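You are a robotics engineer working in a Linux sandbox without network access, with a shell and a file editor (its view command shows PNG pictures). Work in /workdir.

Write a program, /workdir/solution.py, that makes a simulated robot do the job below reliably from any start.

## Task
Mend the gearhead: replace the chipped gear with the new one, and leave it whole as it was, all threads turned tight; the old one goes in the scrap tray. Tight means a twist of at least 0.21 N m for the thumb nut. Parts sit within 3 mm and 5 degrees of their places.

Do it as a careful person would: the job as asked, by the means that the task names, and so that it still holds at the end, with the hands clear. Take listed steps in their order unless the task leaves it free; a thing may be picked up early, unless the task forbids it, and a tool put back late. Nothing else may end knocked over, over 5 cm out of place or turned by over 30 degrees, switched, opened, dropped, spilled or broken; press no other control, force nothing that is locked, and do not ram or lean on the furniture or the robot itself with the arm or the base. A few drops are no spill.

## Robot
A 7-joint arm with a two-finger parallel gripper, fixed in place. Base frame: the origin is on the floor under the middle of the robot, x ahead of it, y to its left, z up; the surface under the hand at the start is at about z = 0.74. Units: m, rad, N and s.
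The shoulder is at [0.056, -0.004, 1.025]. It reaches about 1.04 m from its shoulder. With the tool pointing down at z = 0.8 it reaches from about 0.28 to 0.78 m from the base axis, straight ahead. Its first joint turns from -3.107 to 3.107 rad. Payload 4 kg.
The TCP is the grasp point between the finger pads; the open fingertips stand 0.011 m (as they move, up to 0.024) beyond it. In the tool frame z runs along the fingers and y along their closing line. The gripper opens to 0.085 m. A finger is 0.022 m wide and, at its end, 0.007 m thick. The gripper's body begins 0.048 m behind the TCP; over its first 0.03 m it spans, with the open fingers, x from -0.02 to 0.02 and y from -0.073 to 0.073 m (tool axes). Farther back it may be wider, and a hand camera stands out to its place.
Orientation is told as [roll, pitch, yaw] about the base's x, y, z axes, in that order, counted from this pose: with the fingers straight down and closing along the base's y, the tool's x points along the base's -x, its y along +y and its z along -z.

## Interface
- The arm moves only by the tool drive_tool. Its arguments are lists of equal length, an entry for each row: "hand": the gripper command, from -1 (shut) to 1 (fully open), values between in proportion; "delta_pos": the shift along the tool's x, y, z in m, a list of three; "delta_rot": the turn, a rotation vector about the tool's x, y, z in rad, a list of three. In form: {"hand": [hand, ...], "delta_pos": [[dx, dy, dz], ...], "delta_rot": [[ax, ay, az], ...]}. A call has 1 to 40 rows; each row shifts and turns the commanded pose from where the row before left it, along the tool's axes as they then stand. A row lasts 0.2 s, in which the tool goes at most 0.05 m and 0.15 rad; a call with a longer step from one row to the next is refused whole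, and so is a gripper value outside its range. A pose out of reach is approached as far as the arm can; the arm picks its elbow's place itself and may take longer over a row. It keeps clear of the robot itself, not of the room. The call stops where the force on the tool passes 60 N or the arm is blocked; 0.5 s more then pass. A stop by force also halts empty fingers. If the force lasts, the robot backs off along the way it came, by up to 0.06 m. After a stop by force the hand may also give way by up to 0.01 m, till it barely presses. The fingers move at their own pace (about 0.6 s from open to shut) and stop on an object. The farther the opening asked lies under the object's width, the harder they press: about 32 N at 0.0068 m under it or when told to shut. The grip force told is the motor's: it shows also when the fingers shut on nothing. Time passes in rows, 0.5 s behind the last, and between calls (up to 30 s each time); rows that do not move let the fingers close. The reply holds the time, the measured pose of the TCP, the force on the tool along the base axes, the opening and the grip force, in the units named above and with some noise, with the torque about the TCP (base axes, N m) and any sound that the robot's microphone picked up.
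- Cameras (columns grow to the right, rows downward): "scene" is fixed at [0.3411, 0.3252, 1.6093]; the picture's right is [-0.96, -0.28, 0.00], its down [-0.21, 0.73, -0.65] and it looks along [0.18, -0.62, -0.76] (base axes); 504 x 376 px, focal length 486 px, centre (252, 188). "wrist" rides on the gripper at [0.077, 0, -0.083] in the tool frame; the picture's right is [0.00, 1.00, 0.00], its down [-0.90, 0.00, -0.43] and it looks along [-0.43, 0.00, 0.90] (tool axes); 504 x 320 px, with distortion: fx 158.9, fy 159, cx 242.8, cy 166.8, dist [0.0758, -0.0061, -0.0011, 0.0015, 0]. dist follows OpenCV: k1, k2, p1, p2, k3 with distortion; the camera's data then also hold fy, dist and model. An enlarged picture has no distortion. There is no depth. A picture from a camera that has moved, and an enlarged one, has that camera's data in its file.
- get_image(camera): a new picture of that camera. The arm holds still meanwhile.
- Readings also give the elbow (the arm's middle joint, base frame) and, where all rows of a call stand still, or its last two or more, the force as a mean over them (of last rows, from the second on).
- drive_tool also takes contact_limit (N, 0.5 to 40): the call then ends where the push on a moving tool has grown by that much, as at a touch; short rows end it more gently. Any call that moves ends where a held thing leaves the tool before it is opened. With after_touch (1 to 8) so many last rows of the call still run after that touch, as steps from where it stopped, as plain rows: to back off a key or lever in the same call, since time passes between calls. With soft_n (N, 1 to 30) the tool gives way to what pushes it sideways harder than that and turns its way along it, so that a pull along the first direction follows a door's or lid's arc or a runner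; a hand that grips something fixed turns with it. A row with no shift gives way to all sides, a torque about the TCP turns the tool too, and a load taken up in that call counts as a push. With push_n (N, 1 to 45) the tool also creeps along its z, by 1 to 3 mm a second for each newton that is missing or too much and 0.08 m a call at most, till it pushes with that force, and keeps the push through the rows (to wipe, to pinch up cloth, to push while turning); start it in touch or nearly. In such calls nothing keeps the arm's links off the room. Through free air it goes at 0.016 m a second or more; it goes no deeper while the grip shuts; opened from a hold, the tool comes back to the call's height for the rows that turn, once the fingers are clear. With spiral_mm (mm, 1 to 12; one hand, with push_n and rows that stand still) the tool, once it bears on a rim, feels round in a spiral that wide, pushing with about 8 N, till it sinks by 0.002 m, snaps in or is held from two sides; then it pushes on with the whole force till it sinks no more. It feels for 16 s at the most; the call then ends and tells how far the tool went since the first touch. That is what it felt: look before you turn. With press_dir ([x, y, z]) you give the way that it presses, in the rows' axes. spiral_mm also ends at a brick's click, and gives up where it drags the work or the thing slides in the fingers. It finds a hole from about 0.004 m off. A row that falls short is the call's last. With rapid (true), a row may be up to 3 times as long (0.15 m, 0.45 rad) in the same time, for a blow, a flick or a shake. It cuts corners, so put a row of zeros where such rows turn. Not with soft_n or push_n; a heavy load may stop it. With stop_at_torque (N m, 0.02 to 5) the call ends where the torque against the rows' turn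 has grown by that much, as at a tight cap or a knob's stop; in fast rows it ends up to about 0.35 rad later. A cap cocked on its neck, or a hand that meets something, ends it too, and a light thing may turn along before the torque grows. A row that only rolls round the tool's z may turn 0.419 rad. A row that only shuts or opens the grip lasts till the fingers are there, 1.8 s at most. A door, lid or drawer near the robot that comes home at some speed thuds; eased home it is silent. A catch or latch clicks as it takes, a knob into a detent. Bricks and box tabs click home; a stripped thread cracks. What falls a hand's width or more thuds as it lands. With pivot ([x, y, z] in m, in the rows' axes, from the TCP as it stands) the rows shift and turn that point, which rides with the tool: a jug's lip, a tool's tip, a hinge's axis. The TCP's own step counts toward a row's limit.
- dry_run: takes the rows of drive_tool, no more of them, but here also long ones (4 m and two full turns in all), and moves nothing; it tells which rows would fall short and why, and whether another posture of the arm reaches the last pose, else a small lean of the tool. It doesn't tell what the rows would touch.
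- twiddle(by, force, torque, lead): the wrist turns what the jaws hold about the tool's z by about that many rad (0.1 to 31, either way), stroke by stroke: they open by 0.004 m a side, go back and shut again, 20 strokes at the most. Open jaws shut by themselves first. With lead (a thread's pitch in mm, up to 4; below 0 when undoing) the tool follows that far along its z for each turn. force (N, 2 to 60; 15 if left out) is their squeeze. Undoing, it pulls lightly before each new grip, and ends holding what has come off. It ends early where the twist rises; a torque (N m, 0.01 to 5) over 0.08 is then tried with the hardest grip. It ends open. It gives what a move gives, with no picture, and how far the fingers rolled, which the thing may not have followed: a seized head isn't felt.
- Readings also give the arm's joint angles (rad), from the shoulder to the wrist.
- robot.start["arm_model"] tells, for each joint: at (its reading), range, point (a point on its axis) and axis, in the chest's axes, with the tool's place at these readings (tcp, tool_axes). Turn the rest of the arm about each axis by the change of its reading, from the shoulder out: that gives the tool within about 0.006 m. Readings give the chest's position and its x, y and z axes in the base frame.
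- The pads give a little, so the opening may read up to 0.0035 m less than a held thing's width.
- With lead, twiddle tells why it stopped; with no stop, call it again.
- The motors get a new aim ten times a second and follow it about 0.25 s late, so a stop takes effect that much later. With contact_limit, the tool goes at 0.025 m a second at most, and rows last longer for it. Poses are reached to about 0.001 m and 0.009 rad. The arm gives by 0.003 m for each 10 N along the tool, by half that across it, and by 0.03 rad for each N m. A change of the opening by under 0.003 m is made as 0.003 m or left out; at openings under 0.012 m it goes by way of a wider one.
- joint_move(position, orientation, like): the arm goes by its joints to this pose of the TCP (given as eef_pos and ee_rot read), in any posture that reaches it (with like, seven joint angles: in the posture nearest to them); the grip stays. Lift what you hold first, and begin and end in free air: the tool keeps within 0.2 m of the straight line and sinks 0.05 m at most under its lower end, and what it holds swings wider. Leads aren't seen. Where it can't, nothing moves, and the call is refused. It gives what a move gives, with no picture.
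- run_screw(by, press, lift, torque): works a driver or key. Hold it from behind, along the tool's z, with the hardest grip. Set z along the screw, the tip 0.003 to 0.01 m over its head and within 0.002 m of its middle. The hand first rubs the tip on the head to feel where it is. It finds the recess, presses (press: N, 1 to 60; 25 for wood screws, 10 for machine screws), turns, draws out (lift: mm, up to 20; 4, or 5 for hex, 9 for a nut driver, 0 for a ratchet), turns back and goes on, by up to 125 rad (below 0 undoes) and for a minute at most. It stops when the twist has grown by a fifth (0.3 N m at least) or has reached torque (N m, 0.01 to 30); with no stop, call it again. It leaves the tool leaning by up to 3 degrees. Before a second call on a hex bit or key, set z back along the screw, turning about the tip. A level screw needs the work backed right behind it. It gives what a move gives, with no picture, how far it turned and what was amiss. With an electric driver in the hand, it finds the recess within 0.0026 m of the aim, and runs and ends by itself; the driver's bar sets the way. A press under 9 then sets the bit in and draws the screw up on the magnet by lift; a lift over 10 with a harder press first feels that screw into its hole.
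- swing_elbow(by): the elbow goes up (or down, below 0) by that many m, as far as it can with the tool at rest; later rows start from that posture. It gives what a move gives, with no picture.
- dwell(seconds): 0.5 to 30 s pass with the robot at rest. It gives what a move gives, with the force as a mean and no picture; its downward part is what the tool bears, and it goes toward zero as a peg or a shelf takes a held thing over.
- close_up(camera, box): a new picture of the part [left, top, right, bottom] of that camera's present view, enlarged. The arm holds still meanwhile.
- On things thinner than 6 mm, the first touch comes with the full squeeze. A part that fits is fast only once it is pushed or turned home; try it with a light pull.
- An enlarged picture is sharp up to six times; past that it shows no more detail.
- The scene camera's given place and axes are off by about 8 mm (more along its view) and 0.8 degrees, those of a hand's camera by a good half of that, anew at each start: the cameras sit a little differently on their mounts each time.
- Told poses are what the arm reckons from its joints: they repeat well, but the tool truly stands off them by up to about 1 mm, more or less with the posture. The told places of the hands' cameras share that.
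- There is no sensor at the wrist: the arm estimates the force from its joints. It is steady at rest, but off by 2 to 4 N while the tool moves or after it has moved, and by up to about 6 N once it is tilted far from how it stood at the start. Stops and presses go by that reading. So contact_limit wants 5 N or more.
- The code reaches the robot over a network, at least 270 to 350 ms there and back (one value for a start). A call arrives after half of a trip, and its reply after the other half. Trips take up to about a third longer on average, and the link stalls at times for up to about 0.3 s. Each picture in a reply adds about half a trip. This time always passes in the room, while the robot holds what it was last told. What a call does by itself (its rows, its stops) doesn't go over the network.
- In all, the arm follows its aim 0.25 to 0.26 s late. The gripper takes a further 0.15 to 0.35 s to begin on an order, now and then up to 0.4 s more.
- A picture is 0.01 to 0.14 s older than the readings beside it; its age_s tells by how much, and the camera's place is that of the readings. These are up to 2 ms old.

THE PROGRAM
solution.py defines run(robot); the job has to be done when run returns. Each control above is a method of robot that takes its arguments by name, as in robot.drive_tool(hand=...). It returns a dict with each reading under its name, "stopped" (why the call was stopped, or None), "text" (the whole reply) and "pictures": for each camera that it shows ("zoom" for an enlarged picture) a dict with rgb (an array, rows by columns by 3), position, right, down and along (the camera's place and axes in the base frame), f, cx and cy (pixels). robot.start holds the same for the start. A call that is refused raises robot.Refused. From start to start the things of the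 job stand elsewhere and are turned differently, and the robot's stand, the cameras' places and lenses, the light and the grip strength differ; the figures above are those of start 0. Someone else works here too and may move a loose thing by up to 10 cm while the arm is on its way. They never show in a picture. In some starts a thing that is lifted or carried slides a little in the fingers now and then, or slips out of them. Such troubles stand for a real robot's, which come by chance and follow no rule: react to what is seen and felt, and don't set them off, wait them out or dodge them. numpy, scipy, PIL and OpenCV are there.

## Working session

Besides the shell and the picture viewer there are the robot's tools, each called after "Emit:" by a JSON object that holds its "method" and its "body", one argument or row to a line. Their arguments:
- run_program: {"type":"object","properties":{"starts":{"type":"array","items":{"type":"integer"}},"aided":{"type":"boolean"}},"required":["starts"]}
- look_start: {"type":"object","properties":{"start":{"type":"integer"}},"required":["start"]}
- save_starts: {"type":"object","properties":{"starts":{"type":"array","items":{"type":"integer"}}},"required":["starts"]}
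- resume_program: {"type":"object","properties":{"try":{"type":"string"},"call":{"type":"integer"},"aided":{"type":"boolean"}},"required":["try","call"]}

Start 0 reads:
t: 0.0
eef_pos: [0.3103, -0.298, 1.0606]
ee_rot: [0.0, 0.0, -0.002]
contact_force: [0.0, 0.0, 0.0]
moment: [0.0, 0.0, 0.0]
opening: 0.0853
grip_force: 0.1
joint angles: [-0.86, 0.195, 0.019, 1.592, -0.003, 1.354, -2.262]
elbow: [0.109, -0.0661, 1.4381]
chest position: [0.0001, -0.0001, 1.0246]
chest axes: [[1.0, -0.0004, 0.0], [0.0004, 1.0, 0.0], [0.0, 0.0, 1.0]]
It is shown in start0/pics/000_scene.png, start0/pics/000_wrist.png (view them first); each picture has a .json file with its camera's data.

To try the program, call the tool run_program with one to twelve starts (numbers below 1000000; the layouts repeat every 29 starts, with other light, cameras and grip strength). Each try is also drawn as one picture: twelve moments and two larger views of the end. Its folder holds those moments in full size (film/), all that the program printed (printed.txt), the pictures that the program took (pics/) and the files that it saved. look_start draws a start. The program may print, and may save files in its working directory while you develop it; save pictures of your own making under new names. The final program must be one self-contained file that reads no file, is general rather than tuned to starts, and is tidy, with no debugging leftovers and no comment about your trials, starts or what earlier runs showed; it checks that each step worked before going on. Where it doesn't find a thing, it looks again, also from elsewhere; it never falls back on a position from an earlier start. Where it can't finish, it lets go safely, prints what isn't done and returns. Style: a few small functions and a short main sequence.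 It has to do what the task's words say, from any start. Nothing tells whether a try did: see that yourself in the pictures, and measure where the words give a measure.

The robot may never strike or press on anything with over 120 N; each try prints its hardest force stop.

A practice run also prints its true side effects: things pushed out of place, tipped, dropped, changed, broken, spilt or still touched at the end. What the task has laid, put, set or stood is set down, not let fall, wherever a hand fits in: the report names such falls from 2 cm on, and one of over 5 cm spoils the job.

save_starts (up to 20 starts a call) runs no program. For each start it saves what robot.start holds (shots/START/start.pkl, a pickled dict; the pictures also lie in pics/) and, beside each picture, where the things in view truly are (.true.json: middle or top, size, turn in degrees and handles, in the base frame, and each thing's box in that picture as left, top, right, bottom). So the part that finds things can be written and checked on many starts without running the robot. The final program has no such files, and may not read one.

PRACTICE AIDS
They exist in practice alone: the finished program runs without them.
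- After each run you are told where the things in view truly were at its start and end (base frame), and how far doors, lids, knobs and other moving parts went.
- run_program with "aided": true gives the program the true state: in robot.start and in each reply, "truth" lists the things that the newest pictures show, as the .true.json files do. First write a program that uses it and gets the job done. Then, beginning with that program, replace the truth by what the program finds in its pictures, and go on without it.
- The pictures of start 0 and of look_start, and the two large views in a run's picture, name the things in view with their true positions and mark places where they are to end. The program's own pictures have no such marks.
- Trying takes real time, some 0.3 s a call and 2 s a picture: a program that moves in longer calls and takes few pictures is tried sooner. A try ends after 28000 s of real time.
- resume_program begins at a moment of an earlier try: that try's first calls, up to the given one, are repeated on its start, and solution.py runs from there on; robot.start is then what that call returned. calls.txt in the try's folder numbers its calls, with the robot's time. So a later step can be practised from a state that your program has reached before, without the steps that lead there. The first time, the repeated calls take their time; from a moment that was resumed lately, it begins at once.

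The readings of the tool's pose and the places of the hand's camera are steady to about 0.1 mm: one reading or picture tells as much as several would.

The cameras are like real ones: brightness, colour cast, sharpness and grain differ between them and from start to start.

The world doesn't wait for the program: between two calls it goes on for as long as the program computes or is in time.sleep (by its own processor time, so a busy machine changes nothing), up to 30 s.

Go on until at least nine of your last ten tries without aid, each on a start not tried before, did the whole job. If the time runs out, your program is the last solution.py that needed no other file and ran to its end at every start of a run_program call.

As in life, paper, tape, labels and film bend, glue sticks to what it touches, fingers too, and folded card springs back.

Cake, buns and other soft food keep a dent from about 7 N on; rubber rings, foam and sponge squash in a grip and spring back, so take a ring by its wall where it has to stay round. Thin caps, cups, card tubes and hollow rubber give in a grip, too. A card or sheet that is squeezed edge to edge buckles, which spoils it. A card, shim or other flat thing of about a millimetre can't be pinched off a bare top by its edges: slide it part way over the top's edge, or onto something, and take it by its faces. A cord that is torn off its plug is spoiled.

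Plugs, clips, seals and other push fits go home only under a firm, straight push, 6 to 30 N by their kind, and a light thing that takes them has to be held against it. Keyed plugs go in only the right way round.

```bash
cd /workdir; ls -laR . | head -50; cat start0/pics/*.json
```

```text
.:
total 16
drwxr-xr-x  4 agent agent 4096 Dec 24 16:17 .
drwxr-xr-x 22 root  root  4096 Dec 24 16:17 ..
drwxr-xr-x  2 agent agent 4096 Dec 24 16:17 pics
drwxr-xr-x  3 agent agent 4096 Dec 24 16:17 start0

./pics:
total 8
drwxr-xr-x 2 agent agent 4096 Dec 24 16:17 .
drwxr-xr-x 4 agent agent 4096 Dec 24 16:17 ..

./start0:
total 12
drwxr-xr-x 3 agent agent 4096 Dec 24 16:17 .
drwxr-xr-x 4 agent agent 4096 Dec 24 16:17 ..
drwxr-xr-x 2 agent agent 4096 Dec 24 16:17 pics

./start0/pics:
total 484
drwxr-xr-x 2 agent agent   4096 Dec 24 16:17 .
drwxr-xr-x 3 agent agent   4096 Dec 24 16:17 ..
-rw-r--r-- 1 agent agent    197 Jan  1  1970 000_scene.json
-rw-r--r-- 1 agent agent 281304 Jan  1  1970 000_scene.png
-rw-r--r-- 1 agent agent    272 Jan  1  1970 000_wrist.json
-rw-r--r-- 1 agent agent 195419 Jan  1  1970 000_wrist.png
{"position": [0.3411, 0.3252, 1.6093], "right": [-0.9608, -0.2771, 0.0], "down": [-0.2106, 0.73, -0.6502], "along": [0.1802, -0.6247, -0.7598], "f": 485.5, "cx": 252.0, "cy": 188.0, "age_s": 0.101}{"position": [0.2329, -0.299, 1.1427], "right": [0.0012, 1.0, 0.0008], "down": [0.902, -0.0014, 0.4318], "along": [0.4318, 0.0002, -0.902], "f": 158.9, "cx": 242.8, "cy": 166.8, "fy": 159.0, "dist": [0.0758, -0.0061, -0.0011, 0.0015, 0], "model": "radial", "age_s": 0.107}
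```

View /workdir/start0/pics/000_scene.png

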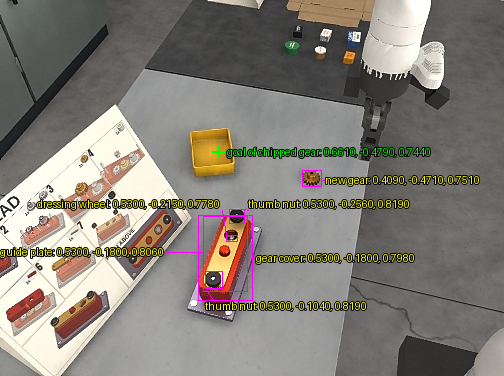

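View /workdir/start0/pics/000_wrist.png

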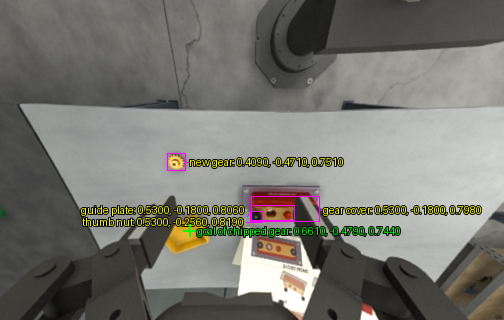

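```bash
cd /workdir; cat > solution.py <<'E'
import numpy as np
from PIL import Image
def run(robot):
    print({k:v for k,v in robot.start.items() if k!='pictures'})
    for i,b in enumerate([[0,100,200,376],[0,100,130,230],[0,180,110,290],[80,140,200,260],[0,260,120,376],[90,200,200,300],[170,200,290,330],[280,155,344,203],[175,115,255,185]]):
        r=robot.close_up(camera='scene',box=b)
        print(r['text'])
        print({k:(v.shape if k=='rgb' else v) for k,v in r['pictures']['zoom'].items()})
E
nproc; free -g; python3 -c "import cv2,scipy,numpy,sys;print(cv2.__version__,scipy.__version__,numpy.__version__,sys.version)"; pip list 2>/dev/null | head -50
```

```text
2
               total        used        free      shared  buff/cache   available
Mem:               3           0           3           0           0           3
Swap:              0           0           0
4.12.0 1.16.1 2.3.5 3.13.15 (main, Aug  5 2026, 12:25:43) [GCC 15.3.0]
```

Emit:
{"method": "run_program", "body": {
  "starts": [0],
  "aided": true
}}

```text
start 0: the program ran to its end; ended at 5 s after 9 calls; force stops 0; side effects: none; picture: runs/001_start0/film.png
truly, at the start (base frame, m): dressing wheel middle [0.53, -0.215, 0.778], turned -80.0 degrees; new gear middle [0.409, -0.471, 0.751], turned 71.0 degrees; gear cover middle [0.53, -0.18, 0.798], turned -90.0 degrees; guide plate middle [0.53, -0.18, 0.806], turned -90.0 degrees; thumb nut middle [0.53, -0.104, 0.819], turned -90.0 degrees; thumb nut middle [0.53, -0.256, 0.819], turned -90.0 degrees; scrap tray top [0.661, -0.479, 0.744], turned -66.0 degrees
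truly, at the end (base frame, m): dressing wheel middle [0.53, -0.215, 0.778], turned -80.0 degrees; new gear middle [0.409, -0.471, 0.751], turned 71.0 degrees; gear cover middle [0.53, -0.18, 0.798], turned -90.0 degrees; guide plate middle [0.53, -0.18, 0.806], turned -90.0 degrees; thumb nut middle [0.53, -0.104, 0.819], turned -90.0 degrees; thumb nut middle [0.53, -0.256, 0.819], turned -90.0 degrees; scrap tray top [0.661, -0.479, 0.744], turned -66.0 degrees
f': 661.4, 'cx': 343.3, 'cy': 119.9, 'age_s': 0.105, 'rgb': (376, 504, 3)}
2.89 times; it has an f, cx and cy of its own
{'position': array([0.3411, 0.3252, 1.6093]), 'right': array([-0.9608, -0.2771,  0.    ]), 'down': array([-0.2106,  0.73  , -0.6502]), 'along': array([ 0.1802, -0.6247, -0.7598]), 'f': 1404.2, 'cx': 728.9, 'cy': 254.5, 'age_s': 0.097, 'rgb': (376, 504, 3)}
3.42 times; it has an f, cx and cy of its own
{'position': array([0.3411, 0.3252, 1.6093]), 'right': array([-0.9608, -0.2771,  0.    ]), 'down': array([-0.2106,  0.73  , -0.6502]), 'along': array([ 0.1802, -0.6247, -0.7598]), 'f': 1659.6, 'cx': 861.4, 'cy': 27.3, 'age_s': 0.089, 'rgb': (376, 504, 3)}
3.13 times; it has an f, cx and cy of its own
{'position': array([0.3411, 0.3252, 1.6093]), 'right': array([-0.9608, -0.2771,  0.    ]), 'down': array([-0.2106,  0.73  , -0.6502]), 'along': array([ 0.1802, -0.6247, -0.7598]), 'f': 1521.3, 'cx': 602.9, 'cy': 150.4, 'age_s': 0.114, 'rgb': (376, 504, 3)}
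3.24 times; it has an f, cx and cy of its own
{'position': array([0.3411, 0.3252, 1.6093]), 'right': array([-0.9608, -0.2771,  0.    ]), 'down': array([-0.2106,  0.73  , -0.6502]), 'along': array([ 0.1802, -0.6247, -0.7598]), 'f': 1573.7, 'cx': 816.8, 'cy': -233.4, 'age_s': 0.087, 'rgb': (376, 504, 3)}
3.76 times; it has an f, cx and cy of its own
{'position': array([0.3411, 0.3252, 1.6093]), 'right': array([-0.9608, -0.2771,  0.    ]), 'down': array([-0.2106,  0.73  , -0.6502]), 'along': array([ 0.1802, -0.6247, -0.7598]), 'f': 1825.5, 'cx': 654.3, 'cy': -45.1, 'age_s': 0.099, 'rgb': (376, 504, 3)}
2.89 times; it has an f, cx and cy of its own
{'position': array([0.3411, 0.3252, 1.6093]), 'right': array([-0.9608, -0.2771,  0.    ]), 'down': array([-0.2106,  0.73  , -0.6502]), 'along': array([ 0.1802, -0.6247, -0.7598]), 'f': 1404.2, 'cx': 315.6, 'cy': -34.7, 'age_s': 0.114, 'rgb': (376, 504, 3)}
7.83 times; it has an f, cx and cy of its own
{'position': array([0.3411, 0.3252, 1.6093]), 'right': array([-0.9608, -0.2771,  0.    ]), 'down': array([-0.2106,  0.73  , -0.6502]), 'along': array([ 0.1802, -0.6247, -0.7598]), 'f': 3803.1, 'cx': -218.0, 'cy': 258.5, 'age_s': 0.116, 'rgb': (376, 504, 3)}
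5.37 times; it has an f, cx and cy of its own
{'position': array([0.3411, 0.3252, 1.6093]), 'right': array([-0.9608, -0.2771,  0.    ]), 'down': array([-0.2106,  0.73  , -0.6502]), 'along': array([ 0.1802, -0.6247, -0.7598]), 'f': 2607.9, 'cx': 450.7, 'cy': 392.1, 'age_s': 0.094, 'rgb': (376, 504, 3)}
```

Emit:
{"method": "save_starts", "body": {
  "starts": [0,1,2,3,4,5,6,7,8,9,10,11,12,13,14]
}}

```text
shots/0: start.pkl, pics/000_scene.true.json, pics/000_wrist.true.json
shots/1: start.pkl, pics/000_scene.true.json, pics/000_wrist.true.json
shots/2: start.pkl, pics/000_scene.true.json, pics/000_wrist.true.json
shots/3: start.pkl, pics/000_scene.true.json, pics/000_wrist.true.json
shots/4: start.pkl, pics/000_scene.true.json, pics/000_wrist.true.json
shots/5: start.pkl, pics/000_scene.true.json, pics/000_wrist.true.json
shots/6: start.pkl, pics/000_scene.true.json, pics/000_wrist.true.json
shots/7: start.pkl, pics/000_scene.true.json, pics/000_wrist.true.json
shots/8: start.pkl, pics/000_scene.true.json, pics/000_wrist.true.json
shots/9: start.pkl, pics/000_scene.true.json, pics/000_wrist.true.json
shots/10: start.pkl, pics/000_scene.true.json, pics/000_wrist.true.json
shots/11: start.pkl, pics/000_scene.true.json, pics/000_wrist.true.json
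shots/12: start.pkl, pics/000_scene.true.json, pics/000_wrist.true.json
shots/13: start.pkl, pics/000_scene.true.json, pics/000_wrist.true.json
shots/14: start.pkl, pics/000_scene.true.json, pics/000_wrist.true.json
```

```bash
cd /workdir; ls -R runs/001_start0; head -c 5000 runs/001_start0/printed.txt; cat shots/0/pics/000_scene.true.json
```

```text
runs/001_start0:
calls.txt
film
film.png
pics
printed.txt
solution.py

runs/001_start0/film:
00_0s.png
01_0s.png
02_0s.png
03_0s.png
04_0s.png
05_0s.png
06_5s.png
07_5s.png
08_5s.png
09_5s.png
10_5s.png
11_5s.png

runs/001_start0/pics:
000_scene.json
000_scene.png
000_wrist.json
000_wrist.png
001_zoom.json
001_zoom.png
002_zoom.json
002_zoom.png
003_zoom.json
003_zoom.png
004_zoom.json
004_zoom.png
005_zoom.json
005_zoom.png
006_zoom.json
006_zoom.png
007_zoom.json
007_zoom.png
008_zoom.json
008_zoom.png
009_zoom.json
009_zoom.png
{'stopped': None, 'text': 't: 0.0\neef_pos: [0.3103, -0.298, 1.0606]\nee_rot: [0.0, 0.0, -0.002]\ncontact_force: [0.0, 0.0, 0.0]\nmoment: [0.0, 0.0, 0.0]\nopening: 0.0853\ngrip_force: 0.1\njoint angles: [-0.86, 0.195, 0.019, 1.592, -0.003, 1.354, -2.262]\nelbow: [0.109, -0.0661, 1.4381]\nchest position: [0.0001, -0.0001, 1.0246]\nchest axes: [[1.0, -0.0004, 0.0], [0.0004, 1.0, 0.0], [0.0, 0.0, 1.0]]', 't': 0.0, 'eef_pos': [0.3103, -0.298, 1.0606], 'ee_rot': [0.0, 0.0, -0.002], 'contact_force': [0.0, 0.0, 0.0], 'moment': [0.0, 0.0, 0.0], 'opening': 0.0853, 'grip_force': 0.1, 'joint angles': [-0.86, 0.195, 0.019, 1.592, -0.003, 1.354, -2.262], 'elbow': [0.109, -0.0661, 1.4381], 'chest position': [0.0001, -0.0001, 1.0246], 'chest axes': [[1.0, -0.0004, 0.0], [0.0004, 1.0, 0.0], [0.0, 0.0, 1.0]], 'truth': [{'name': 'dressing wheel', 'centre': [0.53, -0.215, 0.778], 'size': [0.05, 0.049, 0.032], 'yaw':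 -80.0, 'tilt': 0, 'foot_top_z': [0.762, 0.794]}, {'name': 'new gear', 'centre': [0.409, -0.471, 0.751], 'size': [0.044, 0.044, 0.022], 'yaw': 71.0, 'tilt': 0, 'foot_top_z': [0.74, 0.762]}, {'name': 'gear cover', 'centre': [0.53, -0.18, 0.798], 'size': [0.176, 0.062, 0.049], 'yaw': -90.0, 'tilt': 0, 'foot_top_z': [0.774, 0.823]}, {'name': 'guide plate', 'centre': [0.53, -0.18, 0.806], 'size': [0.176, 0.042, 0.009], 'yaw': -90.0, 'tilt': 0, 'foot_top_z': [0.802, 0.811]}, {'name': 'thumb nut', 'centre': [0.53, -0.104, 0.819], 'size': [0.031, 0.029, 0.016], 'yaw': -90.0, 'tilt': 0, 'foot_top_z': [0.811, 0.827]}, {'name': 'thumb nut', 'centre': [0.53, -0.256, 0.819], 'size': [0.031, 0.029, 0.016], 'yaw': -90.0, 'tilt': 0, 'foot_top_z': [0.811, 0.827]}, {'name': 'scrap tray', 'top': [0.661, -0.479, 0.744], 'size': [0.114, 0.084], 'yaw': -66.0}], 'arm_model': {'at': [-0.86045, 0.19565, 0.0192, 1.59104, -0.00419, 1.35507, -2.2623], 'range': [[-3.05433, 3.05433], [-2.19911, 2.19911], [-3.05433, 3.05433], [0.03491, 2.53073], [-3.05433, 3.05433], [-2.04204, 2.04204], [-3.05433, 3.05433]], 'point': [[0.06, 0.0, -0.1284], [0.0559, -0.0035, 0.0], [0.0778, -0.0387, 0.2064], [0.1093, -0.0656, 0.4127], [0.244, -0.2184, 0.3681], [0.31, -0.2981, 0.3454], [0.3102, -0.2979, 0.178]], 'axis': [[0.0, 0.0, 1.0], [0.7581, 0.6521, 0.0], [-0.1267, 0.1473, -0.9809], [0.7702, 0.6378, -0.0037], [-0.6224, 0.7529, 0.214], [0.7708, 0.6371, 0.0004], [-0.0003, -0.0003, 1.0]], 'slides': [False, False, False, False, False, False, False], 'tcp': [0.3103, -0.2979, 0.0359], 'tool_axes': [[-1.0, 0.0007, -0.0003], [0.0007, 1.0, 0.0003], [0.0003, 0.0003, -1.0]]}}
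1.36 times; it has an f, cx and cy of its own
{'position': array([0.3411, 0.3252, 1.6093]), 'right': array([-0.9608, -0.2771,  0.    ]), 'down': array([-0.2106,  0.73  , -0.6502]), 'along': array([ 0.1802, -0.6247, -0.7598]), 'f': 661.4, 'cx': 343.3, 'cy': 119.9, 'age_s': 0.105, 'rgb': (376, 504, 3)}
2.89 times; it has an f, cx and cy of its own
{'position': array([0.3411, 0.3252, 1.6093]), 'right': array([-0.9608, -0.2771,  0.    ]), 'down': array([-0.2106,  0.73  , -0.6502]), 'along': array([ 0.1802, -0.6247, -0.7598]), 'f': 1404.2, 'cx': 728.9, 'cy': 254.5, 'age_s': 0.097, 'rgb': (376, 504, 3)}
3.42 times; it has an f, cx and cy of its own
{'position': array([0.3411, 0.3252, 1.6093]), 'right': array([-0.9608, -0.2771,  0.    ]), 'down': array([-0.2106,  0.73  , -0.6502]), 'along': array([ 0.1802, -0.6247, -0.7598]), 'f': 1659.6, 'cx': 861.4, 'cy': 27.3, 'age_s': 0.089, 'rgb': (376, 504, 3)}
3.13 times; it has an f, cx and cy of its own
{'position': array([0.3411, 0.3252, 1.6093]), 'right': array([-0.9608, -0.2771,  0.    ]), 'down': array([-0.2106,  0.73  , -0.6502]), 'along': array([ 0.1802, -0.6247, -0.7598]), 'f': 1521.3, 'cx': 602.9, 'cy': 150.4, 'age_s': 0.114, 'rgb': (376, 504, 3)}
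3.24 times; it has an f, cx and cy of its own
{'position': array([0.3411, 0.3252, 1.6093]), 'right': array([-0.9608, -0.2771,  0.    ]), 'down': array([-0.2106,  0.73  , -0.6502]), 'along': array([ 0.1802, -0.6247, -0.7598]), 'f': 1573.7, 'cx': 816.8, 'cy': -233.4, 'age_s': 0.087, 'rgb': (376, 504, 3)}
3.76 times; it has an f, cx and cy of its own
{'position': array([0.3411, 0.3252, 1.6093]), 'right': array([-0.9608, -0.2771,  0.    ]), 'down': array([-0.2106,  0.73  , -0.6502]), 'along': array([ 0.1802, -0.6247, -0.7598]), 'f': 1825.5, 'cx': 654.3, 'cy': -45.1, 'age_s': 0.099, 'rgb': (376, 504, 3)}
2.89 times; it has an f, cx and cy of its own
{'position': array([0.3411, 0.3252, 1.6093]), 'right': array([-0.9608, -0.2771,  0.    ]), 'down': array([-0.2106,  0.73  , -0.6502]), 'along': array([ 0.1802, -0.6247, -0.7598]), 'f': 1404.2, 'cx': 315.6, 'cy': -34.7, 'age_s': 0.114, 'rgb': (376, 504, 3)}
7.83 times; it has an f, cx and cy of its own
{'position': array([0.3411, 0.3252, 1.6093]), 'right': array([-0.9608, -0.2771,  0.    ]), 'down': array([-0.2106,  0.73  , -0.6502]), 'along': array([ 0.1802, -0.6247, -0.7598]), 'f': 3803.1, 'cx': -218.0, 'cy': 258.5, 'age_s': 0.116, 'rgb': (376, 504, 3)}
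5.37 times; it ha{"time_s": 0.0, "things": [{"name": "dressing wheel", "centre": [0.53, -0.215, 0.778], "size": [0.05, 0.049, 0.032], "yaw": -80.0, "tilt": 0, "foot_top_z": [0.762, 0.794], "box": [226, 235, 237, 241]}, {"name": "new gear", "centre": [0.409, -0.471, 0.751], "size": [0.044, 0.044, 0.022], "yaw": 71.0, "tilt": 0, "foot_top_z": [0.74, 0.762], "box": [302, 170, 321, 186]}, {"name": "gear cover", "centre": [0.53, -0.18, 0.798], "size": [0.176, 0.062, 0.049], "yaw": -90.0, "tilt": 0, "foot_top_z": [0.774, 0.823], "box": [198, 215, 252, 300]}, {"name": "guide plate", "centre": [0.53, -0.18, 0.806], "size": [0.176, 0.042, 0.009], "yaw": -90.0, "tilt": 0, "foot_top_z": [0.802, 0.811], "box": [203, 216, 247, 291]}, {"name": "thumb nut", "centre": [0.53, -0.104, 0.819], "size": [0.031, 0.029, 0.016], "yaw": -90.0, "tilt": 0, "foot_top_z": [0.811, 0.827], "box": [205, 271, 222, 288]}, {"name": "thumb nut", "centre": [0.53, -0.256, 0.819], "size": [0.031, 0.029, 0.016], "yaw": -90.0, "tilt": 0, "foot_top_z": [0.811, 0.827], "box": [229, 209, 244, 223]}, {"name": "scrap tray", "top": [0.661, -0.479, 0.744], "size": [0.114, 0.084], "yaw": -66.0}]}
```

View /workdir/runs/001_start0/pics/001_zoom.png

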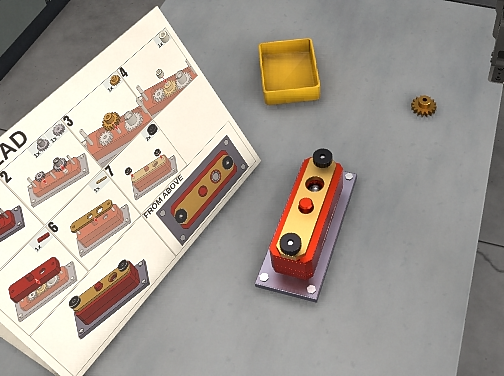

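```bash
cd /workdir; mkdir -p tmp; cat > mont.py <<'E'
import sys
from PIL import Image
def mont(files,out,cols=2,scale=1):
    ims=[Image.open(f).convert('RGB') for f in files]
    ims=[i.resize((int(i.width*scale),int(i.height*scale)),Image.LANCZOS) for i in ims]
    w=max(i.width for i in ims);h=max(i.height for i in ims)
    rows=(len(ims)+cols-1)//cols
    M=Image.new('RGB',(w*cols,h*rows))
    for k,i in enumerate(ims): M.paste(i,((k%cols)*w,(k//cols)*h))
    M.save(out)
if __name__=='__main__':
    mont(sys.argv[4:],sys.argv[1],int(sys.argv[2]),float(sys.argv[3]))
E
P=runs/001_start0/pics; python3 mont.py tmp/a.png 3 1 $P/00{2,3,4,5,6,7,8,9}_zoom.png; python3 mont.py tmp/b.png 4 0.9 shots/{1,2,3,4,5,6,7,8,9,10,11,12,13,14}/pics/000_scene.png
```

```text
(no output)
```

View /workdir/tmp/a.png

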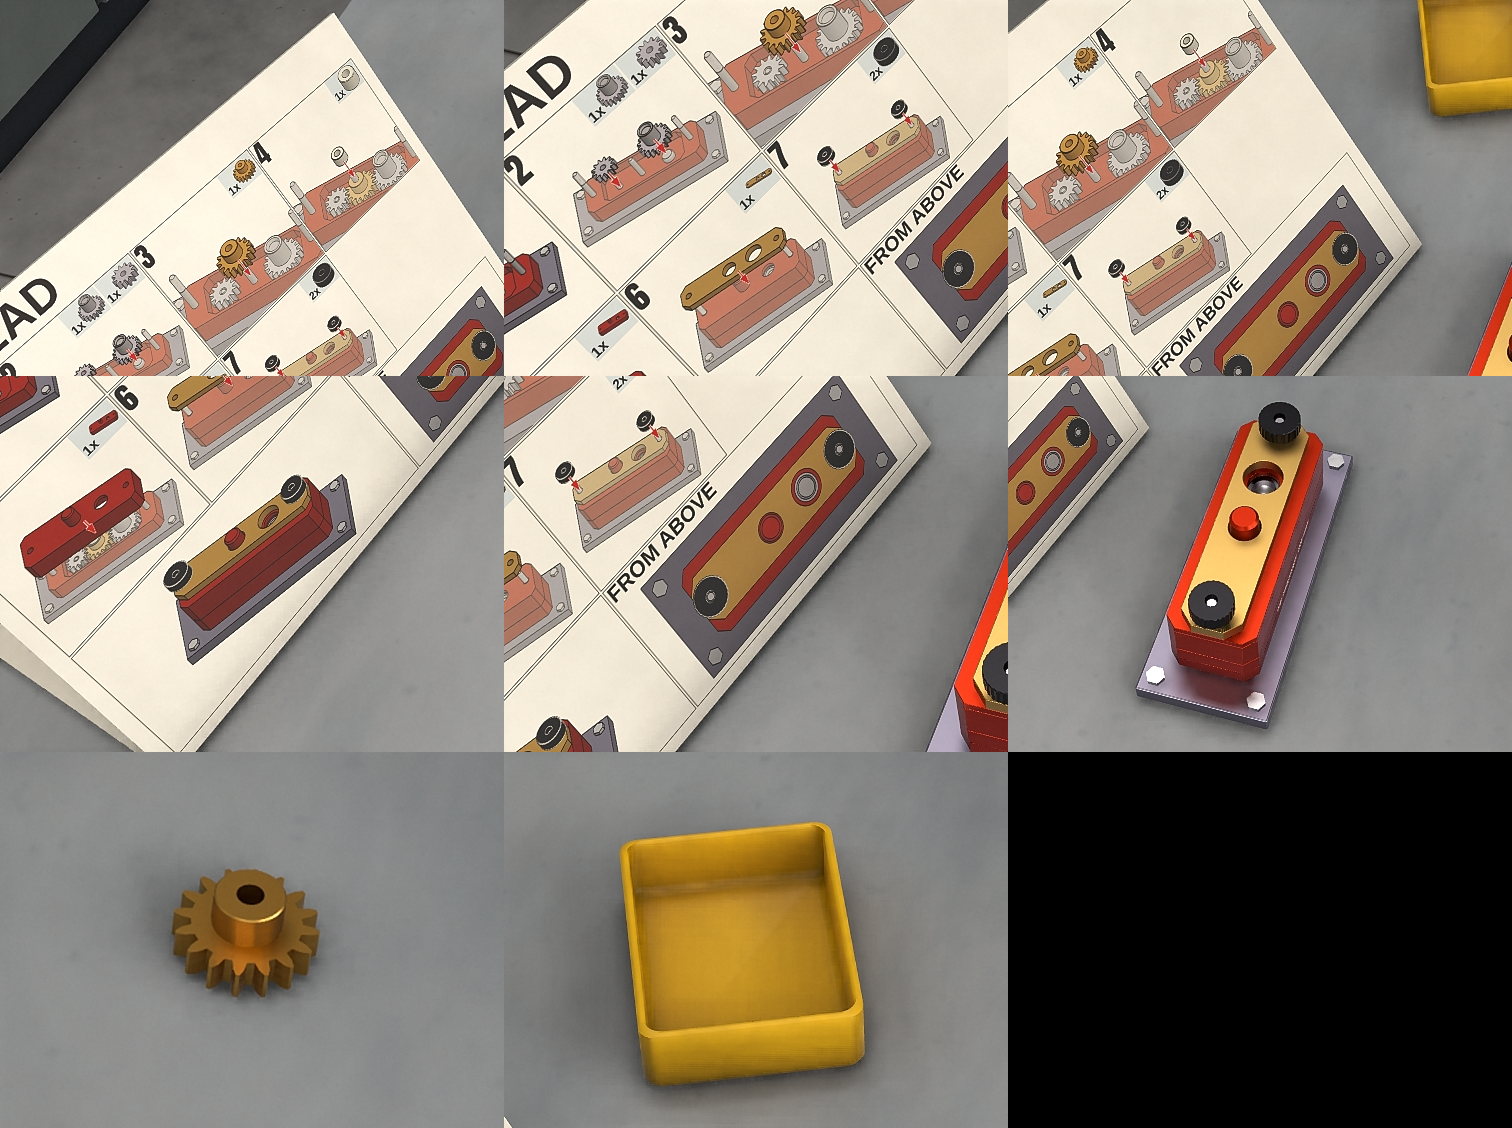

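View /workdir/tmp/b.png

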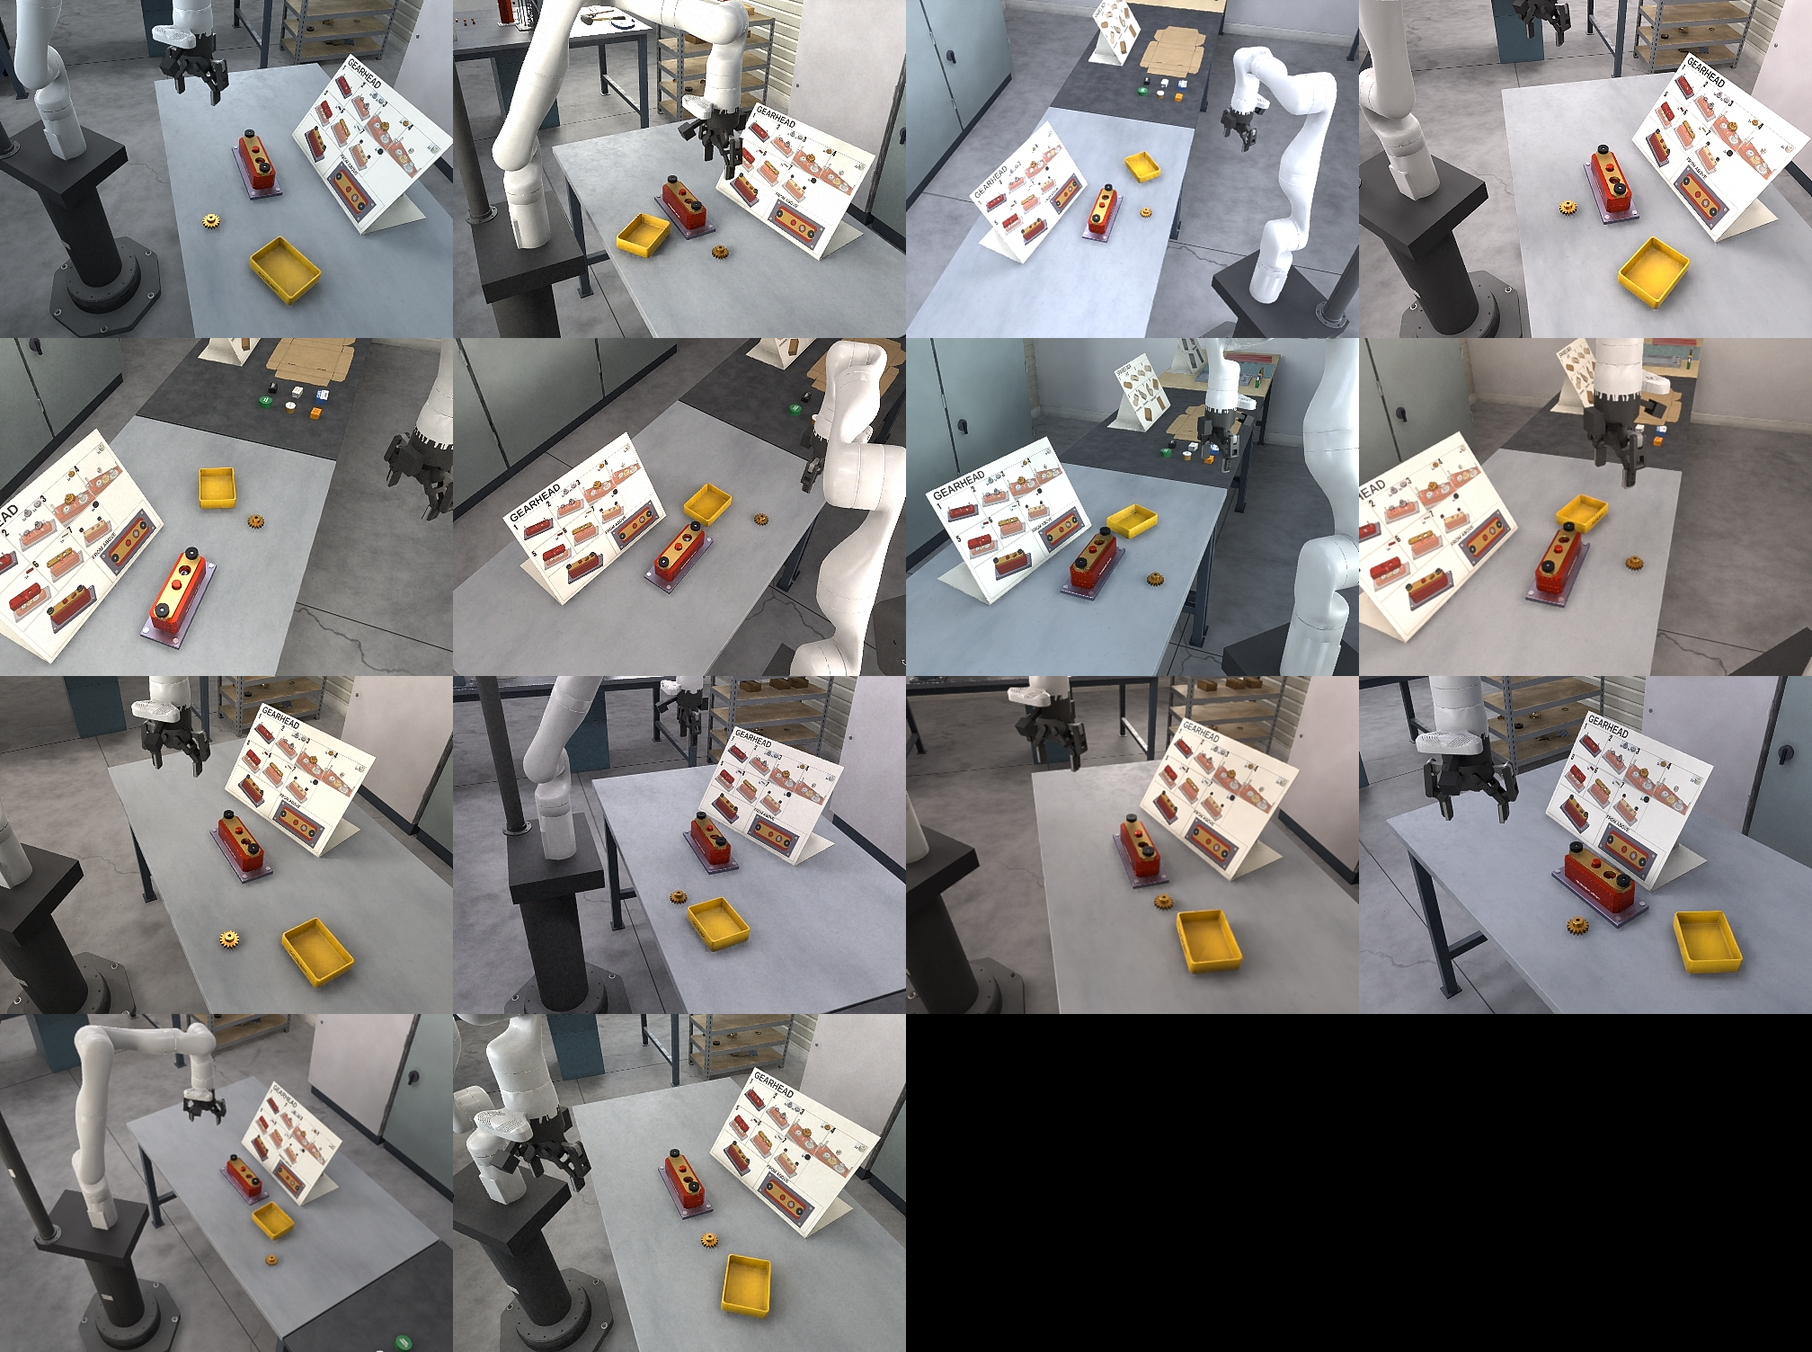

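```bash
cd /workdir; cat > tr.py <<'E'
import json,pickle,sys
for s in range(15):
    st=pickle.load(open(f'shots/{s}/start.pkl','rb'))
    T={}
    for c in('scene','wrist'):
        for t in json.load(open(f'shots/{s}/pics/000_{c}.true.json'))['things']:
            T[t['name']+str(t.get('centre',t.get('top')))]=t
    w=st['pictures']['wrist']
    print(s,st['eef_pos'],st['ee_rot'],st['chest position'],st['joint angles'],st['pictures']['scene']['position'],st['pictures']['scene']['f'],w['f'],w['cx'],w['cy'],w.get('dist'))
    for t in T.values(): print('    ',t['name'],t.get('centre',t.get('top')),t['size'],t['yaw'])
E
python3 tr.py; python3 mont.py tmp/b.png 4 0.9 shots/{1,2,3,4,5,6,7,8,9,10,11,12,13,14}/pics/000_wrist.png
```

```text
0 [0.3103, -0.298, 1.0606] [0.0, 0.0, -0.002] [0.0001, -0.0001, 1.0246] [-0.86, 0.195, 0.019, 1.592, -0.003, 1.354, -2.262] [0.3411 0.3252 1.6093] 485.5 158.9 242.8 166.8 [ 0.0758 -0.0061 -0.0011  0.0015  0.    ]
     dressing wheel [0.53, -0.215, 0.778] [0.05, 0.049, 0.032] -80.0
     new gear [0.409, -0.471, 0.751] [0.044, 0.044, 0.022] 71.0
     gear cover [0.53, -0.18, 0.798] [0.176, 0.062, 0.049] -90.0
     guide plate [0.53, -0.18, 0.806] [0.176, 0.042, 0.009] -90.0
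     thumb nut [0.53, -0.104, 0.819] [0.031, 0.029, 0.016] -90.0
     thumb nut [0.53, -0.256, 0.819] [0.031, 0.029, 0.016] -90.0
     scrap tray [0.661, -0.479, 0.744] [0.114, 0.084] -66.0
1 [0.1291, -0.4586, 1.0531] [0.002, 0.0, 0.0] [-0.0001, 0.0, 1.0248] [-1.196, 0.38, 0.346, 1.375, -0.127, 1.408, -1.602] [-0.4378 -0.8963  1.4784] 410.6 158.9 242.8 166.8 [ 0.0758 -0.0061 -0.0011  0.0015  0.    ]
     dressing wheel [0.258, -0.562, 0.778] [0.05, 0.049, 0.032] -125.0
     new gear [0.051, -0.537, 0.751] [0.044, 0.044, 0.022] 35.0
     gear cover [0.283, -0.537, 0.798] [0.176, 0.062, 0.049] -135.0
     guide plate [0.283, -0.537, 0.806] [0.176, 0.042, 0.009] -135.0
     thumb nut [0.337, -0.484, 0.819] [0.031, 0.029, 0.016] -135.0
     thumb nut [0.229, -0.591, 0.819] [0.031, 0.029, 0.016] -135.0
     scrap tray [0.018, -0.758, 0.744] [0.114, 0.084] -109.0
     scrap tray [0.018, -0.758, 0.757] [0.13, 0.1, 0.035] -109.0
2 [0.4443, -0.3135, 1.0393] [-0.002, 0.0, -0.002] [-0.0001, -0.0001, 1.0248] [-0.457, 0.466, 0.377, 1.295, -0.168, 1.41, -2.318] [-0.0345 -1.077   1.553 ] 516.5 158.9 242.8 166.8 [ 0.0758 -0.0061 -0.0011  0.0015  0.    ]
     dressing wheel [0.48, -0.115, 0.778] [0.05, 0.049, 0.032] -80.0
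     new gear [0.488, -0.279, 0.751] [0.044, 0.044, 0.022] -16.0
     gear cover [0.48, -0.08, 0.798] [0.176, 0.062, 0.049] -90.0
     guide plate [0.48, -0.08, 0.806] [0.176, 0.042, 0.009] -90.0
     thumb nut [0.48, -0.004, 0.819] [0.031, 0.029, 0.016] -90.0
     thumb nut [0.48, -0.156, 0.819] [0.031, 0.029, 0.016] -90.0
     scrap tray [0.331, -0.138, 0.744] [0.114, 0.084] -143.0
     scrap tray [0.331, -0.138, 0.757] [0.13, 0.1, 0.035] -143.0
     leaflet [0.765, -0.192, 0.873] [0.42, 0.193, 0.265] -81.0
3 [-0.0752, -0.3683, 1.0418] [0.0, 0.0, -0.002] [0.0001, 0.0001, 1.0246] [-1.918, 0.215, 0.01, 1.63, -0.003, 1.297, -1.215] [0.8482 0.4945 2.0615] 516.5 158.9 242.8 166.8 [ 0.0758 -0.0061 -0.0011  0.0015  0.    ]
     new gear [0.21, -0.471, 0.751] [0.044, 0.044, 0.022] 118.0
     gear cover [0.354, -0.537, 0.798] [0.176, 0.062, 0.049] -135.0
     guide plate [0.354, -0.537, 0.806] [0.176, 0.042, 0.009] -135.0
     thumb nut [0.407, -0.484, 0.819] [0.031, 0.029, 0.016] -135.0
     thumb nut [0.3, -0.591, 0.819] [0.031, 0.029, 0.016] -135.0
     scrap tray [0.099, -0.677, 0.744] [0.114, 0.084] -93.0
4 [0.432, -0.1562, 1.0562] [0.001, 0.0, -0.002] [-0.0001, -0.0, 1.0248] [-0.042, 0.239, 0.466, 1.571, -0.11, 1.358, -2.625] [-0.3051 -0.7338  1.4266] 405.1 158.9 242.8 166.8 [ 0.0758 -0.0061 -0.0011  0.0015  0.    ]
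     dressing wheel [0.293, -0.456, 0.778] [0.05, 0.049, 0.032] -125.0
     new gear [0.203, -0.376, 0.751] [0.044, 0.044, 0.022] -140.0
     gear cover [0.318, -0.431, 0.798] [0.176, 0.062, 0.049] -135.0
     guide plate [0.318, -0.431, 0.806] [0.176, 0.042, 0.009] -135.0
     thumb nut [0.372, -0.378, 0.819] [0.031, 0.029, 0.016] -135.0
     thumb nut [0.264, -0.485, 0.819] [0.031, 0.029, 0.016] -135.0
     scrap tray [0.143, -0.636, 0.744] [0.114, 0.084] 170.0
5 [-0.044, -0.3738, 1.0611] [0.0, 0.0, 0.0] [0.0001, -0.0, 1.0247] [-1.833, 0.192, 0.017, 1.593, -0.003, 1.356, -1.292] [ 0.4688 -0.0416  1.5986] 464.3 158.9 242.8 166.8 [ 0.0758 -0.0061 -0.0011  0.0015  0.    ]
     dressing wheel [0.329, -0.562, 0.778] [0.05, 0.049, 0.032] -125.0
     new gear [0.091, -0.669, 0.751] [0.044, 0.044, 0.022] 35.0
     gear cover [0.354, -0.537, 0.798] [0.176, 0.062, 0.049] -135.0
     guide plate [0.354, -0.537, 0.806] [0.176, 0.042, 0.009] -135.0
     thumb nut [0.407, -0.484, 0.819] [0.031, 0.029, 0.016] -135.0
     thumb nut [0.3, -0.591, 0.819] [0.031, 0.029, 0.016] -135.0
     scrap tray [0.138, -0.817, 0.744] [0.114, 0.084] -112.0
6 [0.2742, -0.3695, 1.0985] [0.0, 0.0, -0.002] [-0.0, 0.0001, 1.0249] [-0.717, 0.281, 0.459, 1.381, -0.124, 1.508, -1.974] [0.0933 0.4345 1.9013] 516.5 158.9 242.8 166.8 [ 0.0758 -0.0061 -0.0011  0.0015  0.    ]
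     new gear [0.408, -0.45, 0.751] [0.044, 0.044, 0.022] 179.0
     gear cover [0.53, -0.18, 0.798] [0.176, 0.062, 0.049] -90.0
     guide plate [0.53, -0.18, 0.806] [0.176, 0.042, 0.009] -90.0
     thumb nut [0.53, -0.104, 0.819] [0.031, 0.029, 0.016] -90.0
     thumb nut [0.53, -0.256, 0.819] [0.031, 0.029, 0.016] -90.0
     scrap tray [0.574, -0.391, 0.744] [0.114, 0.084] 87.0
7 [-0.0083, -0.4591, 1.0164] [0.002, 0.002, 0.002] [0.0001, 0.0, 1.0249] [-1.717, 0.396, 0.003, 1.454, 0.0, 1.292, -1.419] [0.6561 0.4492 1.5158] 516.5 158.9 242.8 166.8 [ 0.0758 -0.0061 -0.0011  0.0015  0.    ]
     new gear [0.192, -0.396, 0.751] [0.044, 0.044, 0.022] 143.0
     gear cover [0.318, -0.502, 0.798] [0.176, 0.062, 0.049] -135.0
     guide plate [0.318, -0.502, 0.806] [0.176, 0.042, 0.009] -135.0
     thumb nut [0.372, -0.448, 0.819] [0.031, 0.029, 0.016] -135.0
     thumb nut [0.264, -0.556, 0.819] [0.031, 0.029, 0.016] -135.0
     scrap tray [0.131, -0.666, 0.744] [0.114, 0.084] 21.0
     scrap tray [0.131, -0.666, 0.757] [0.13, 0.1, 0.035] 21.0
8 [0.2371, -0.3947, 1.073] [0.0, 0.0, 0.002] [0.0, -0.0002, 1.0247] [-1.127, 0.291, 0.035, 1.422, -0.01, 1.428, -1.977] [0.5921 0.1279 1.409 ] 447.5 158.9 242.8 166.8 [ 0.0758 -0.0061 -0.0011  0.0015  0.    ]
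     dressing wheel [0.258, -0.562, 0.778] [0.05, 0.049, 0.032] -125.0
     new gear [0.113, -0.466, 0.751] [0.044, 0.044, 0.022] 171.0
     gear cover [0.283, -0.537, 0.798] [0.176, 0.062, 0.049] -135.0
     guide plate [0.283, -0.537, 0.806] [0.176, 0.042, 0.009] -135.0
     thumb nut [0.337, -0.484, 0.819] [0.031, 0.029, 0.016] -135.0
     thumb nut [0.229, -0.591, 0.819] [0.031, 0.029, 0.016] -135.0
     scrap tray [0.127, -0.706, 0.744] [0.114, 0.084] -152.0
9 [0.2475, -0.4215, 1.056] [0.0, 0.0, 0.002] [0.0, -0.0001, 1.0248] [-0.915, 0.374, 0.361, 1.379, -0.131, 1.412, -1.866] [-0.3912 -0.7764  1.5039] 425.6 158.9 242.8 166.8 [ 0.0758 -0.0061 -0.0011  0.0015  0.    ]
     dressing wheel [0.329, -0.562, 0.778] [0.05, 0.049, 0.032] -125.0
     new gear [0.07, -0.611, 0.751] [0.044, 0.044, 0.022] 124.0
     gear cover [0.354, -0.537, 0.798] [0.176, 0.062, 0.049] -135.0
     guide plate [0.354, -0.537, 0.806] [0.176, 0.042, 0.009] -135.0
     thumb nut [0.407, -0.484, 0.819] [0.031, 0.029, 0.016] -135.0
     thumb nut [0.3, -0.591, 0.819] [0.031, 0.029, 0.016] -135.0
     scrap tray [0.102, -0.802, 0.744] [0.114, 0.084] -131.0
10 [0.4733, 0.0595, 1.0241] [0.0, 0.0, -0.002] [0.0, -0.0001, 1.0247] [-0.59, 0.511, -1.14, 1.567, 0.471, 1.367, 2.541] [ 0.0184 -1.194   1.5182] 516.5 158.9 242.8 166.8 [ 0.0758 -0.0061 -0.0011  0.0015  0.    ]
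     dressing wheel [0.48, -0.165, 0.778] [0.05, 0.049, 0.032] -80.0
     new gear [0.322, -0.315, 0.751] [0.044, 0.044, 0.022] 177.0
     gear cover [0.48, -0.13, 0.798] [0.176, 0.062, 0.049] -90.0
     guide plate [0.48, -0.13, 0.806] [0.176, 0.042, 0.009] -90.0
     thumb nut [0.48, -0.054, 0.819] [0.031, 0.029, 0.016] -90.0
     thumb nut [0.48, -0.206, 0.819] [0.031, 0.029, 0.016] -90.0
     scrap tray [0.374, -0.447, 0.744] [0.114, 0.084] -83.0
     leaflet [0.698, -0.048, 0.873] [0.42, 0.193, 0.265] -70.0
11 [0.2582, -0.3805, 1.0161] [0.0, 0.0, 0.0] [0.0001, 0.0, 1.025] [-1.056, 0.314, 0.052, 1.578, -0.017, 1.25, -2.032] [-0.3244 -0.9017  1.352 ] 411.7 158.9 242.8 166.8 [ 0.0758 -0.0061 -0.0011  0.0015  0.    ]
     dressing wheel [0.329, -0.562, 0.778] [0.05, 0.049, 0.032] -125.0
     new gear [0.236, -0.668, 0.751] [0.044, 0.044, 0.022] 137.0
     gear cover [0.354, -0.537, 0.798] [0.176, 0.062, 0.049] -135.0
     guide plate [0.354, -0.537, 0.806] [0.176, 0.042, 0.009] -135.0
     thumb nut [0.407, -0.484, 0.819] [0.031, 0.029, 0.016] -135.0
     thumb nut [0.3, -0.591, 0.819] [0.031, 0.029, 0.016] -135.0
     scrap tray [0.174, -0.795, 0.744] [0.114, 0.084] -143.0
     leaflet [0.573, -0.639, 0.873] [0.42, 0.193, 0.265] -119.0
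12 [0.2164, -0.4055, 1.0137] [-0.002, 0.0, 0.001] [-0.0001, 0.0001, 1.025] [-1.187, 0.33, 0.026, 1.564, -0.009, 1.246, -1.927] [-0.432  -0.6439  1.416 ] 516.5 158.9 242.8 166.8 [ 0.0758 -0.0061 -0.0011  0.0015  0.    ]
     dressing wheel [0.329, -0.633, 0.778] [0.05, 0.049, 0.032] -125.0
     new gear [0.239, -0.575, 0.751] [0.044, 0.044, 0.022] -152.0
     gear cover [0.354, -0.608, 0.798] [0.176, 0.062, 0.049] -135.0
     guide plate [0.354, -0.608, 0.806] [0.176, 0.042, 0.009] -135.0
     thumb nut [0.407, -0.554, 0.819] [0.031, 0.029, 0.016] -135.0
     thumb nut [0.3, -0.662, 0.819] [0.031, 0.029, 0.016] -135.0
     scrap tray [0.21, -0.825, 0.744] [0.114, 0.084] 8.0
13 [0.3201, -0.3296, 1.0663] [0.0, 0.0, 0.0] [-0.0, 0.0001, 1.0246] [-0.867, 0.265, 0.052, 1.482, -0.014, 1.396, -2.222] [-0.8805 -0.7068  2.0899] 516.5 158.9 242.8 166.8 [ 0.0758 -0.0061 -0.0011  0.0015  0.    ]
     dressing wheel [0.329, -0.491, 0.778] [0.05, 0.049, 0.032] -125.0
     new gear [0.016, -0.635, 0.751] [0.044, 0.044, 0.022] 1.0
     gear cover [0.354, -0.467, 0.798] [0.176, 0.062, 0.049] -135.0
     guide plate [0.354, -0.467, 0.806] [0.176, 0.042, 0.009] -135.0
     thumb nut [0.407, -0.413, 0.819] [0.031, 0.029, 0.016] -135.0
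     thumb nut [0.3, -0.52, 0.819] [0.031, 0.029, 0.016] -135.0
     scrap tray [0.178, -0.612, 0.744] [0.114, 0.084] 49.0
     leaflet [0.499, -0.622, 0.873] [0.42, 0.193, 0.265] -136.0
     scrap tray [0.178, -0.612, 0.757] [0.13, 0.1, 0.035] 49.0
14 [-0.0651, -0.3703, 1.0442] [0.002, 0.0, 0.0] [0.0001, -0.0001, 1.0248] [-1.88, 0.209, 0.026, 1.627, -0.005, 1.307, -1.236] [-0.3903 -0.7656  1.4654] 386.0 158.9 242.8 166.8 [ 0.0758 -0.0061 -0.0011  0.0015  0.    ]
     new gear [0.134, -0.606, 0.751] [0.044, 0.044, 0.022] 70.0
     gear cover [0.283, -0.467, 0.798] [0.176, 0.062, 0.049] -135.0
     guide plate [0.283, -0.467, 0.806] [0.176, 0.042, 0.009] -135.0
     thumb nut [0.337, -0.413, 0.819] [0.031, 0.029, 0.016] -135.0
     thumb nut [0.229, -0.52, 0.819] [0.031, 0.029, 0.016] -135.0
     scrap tray [0.043, -0.731, 0.744] [0.114, 0.084] -168.0
```

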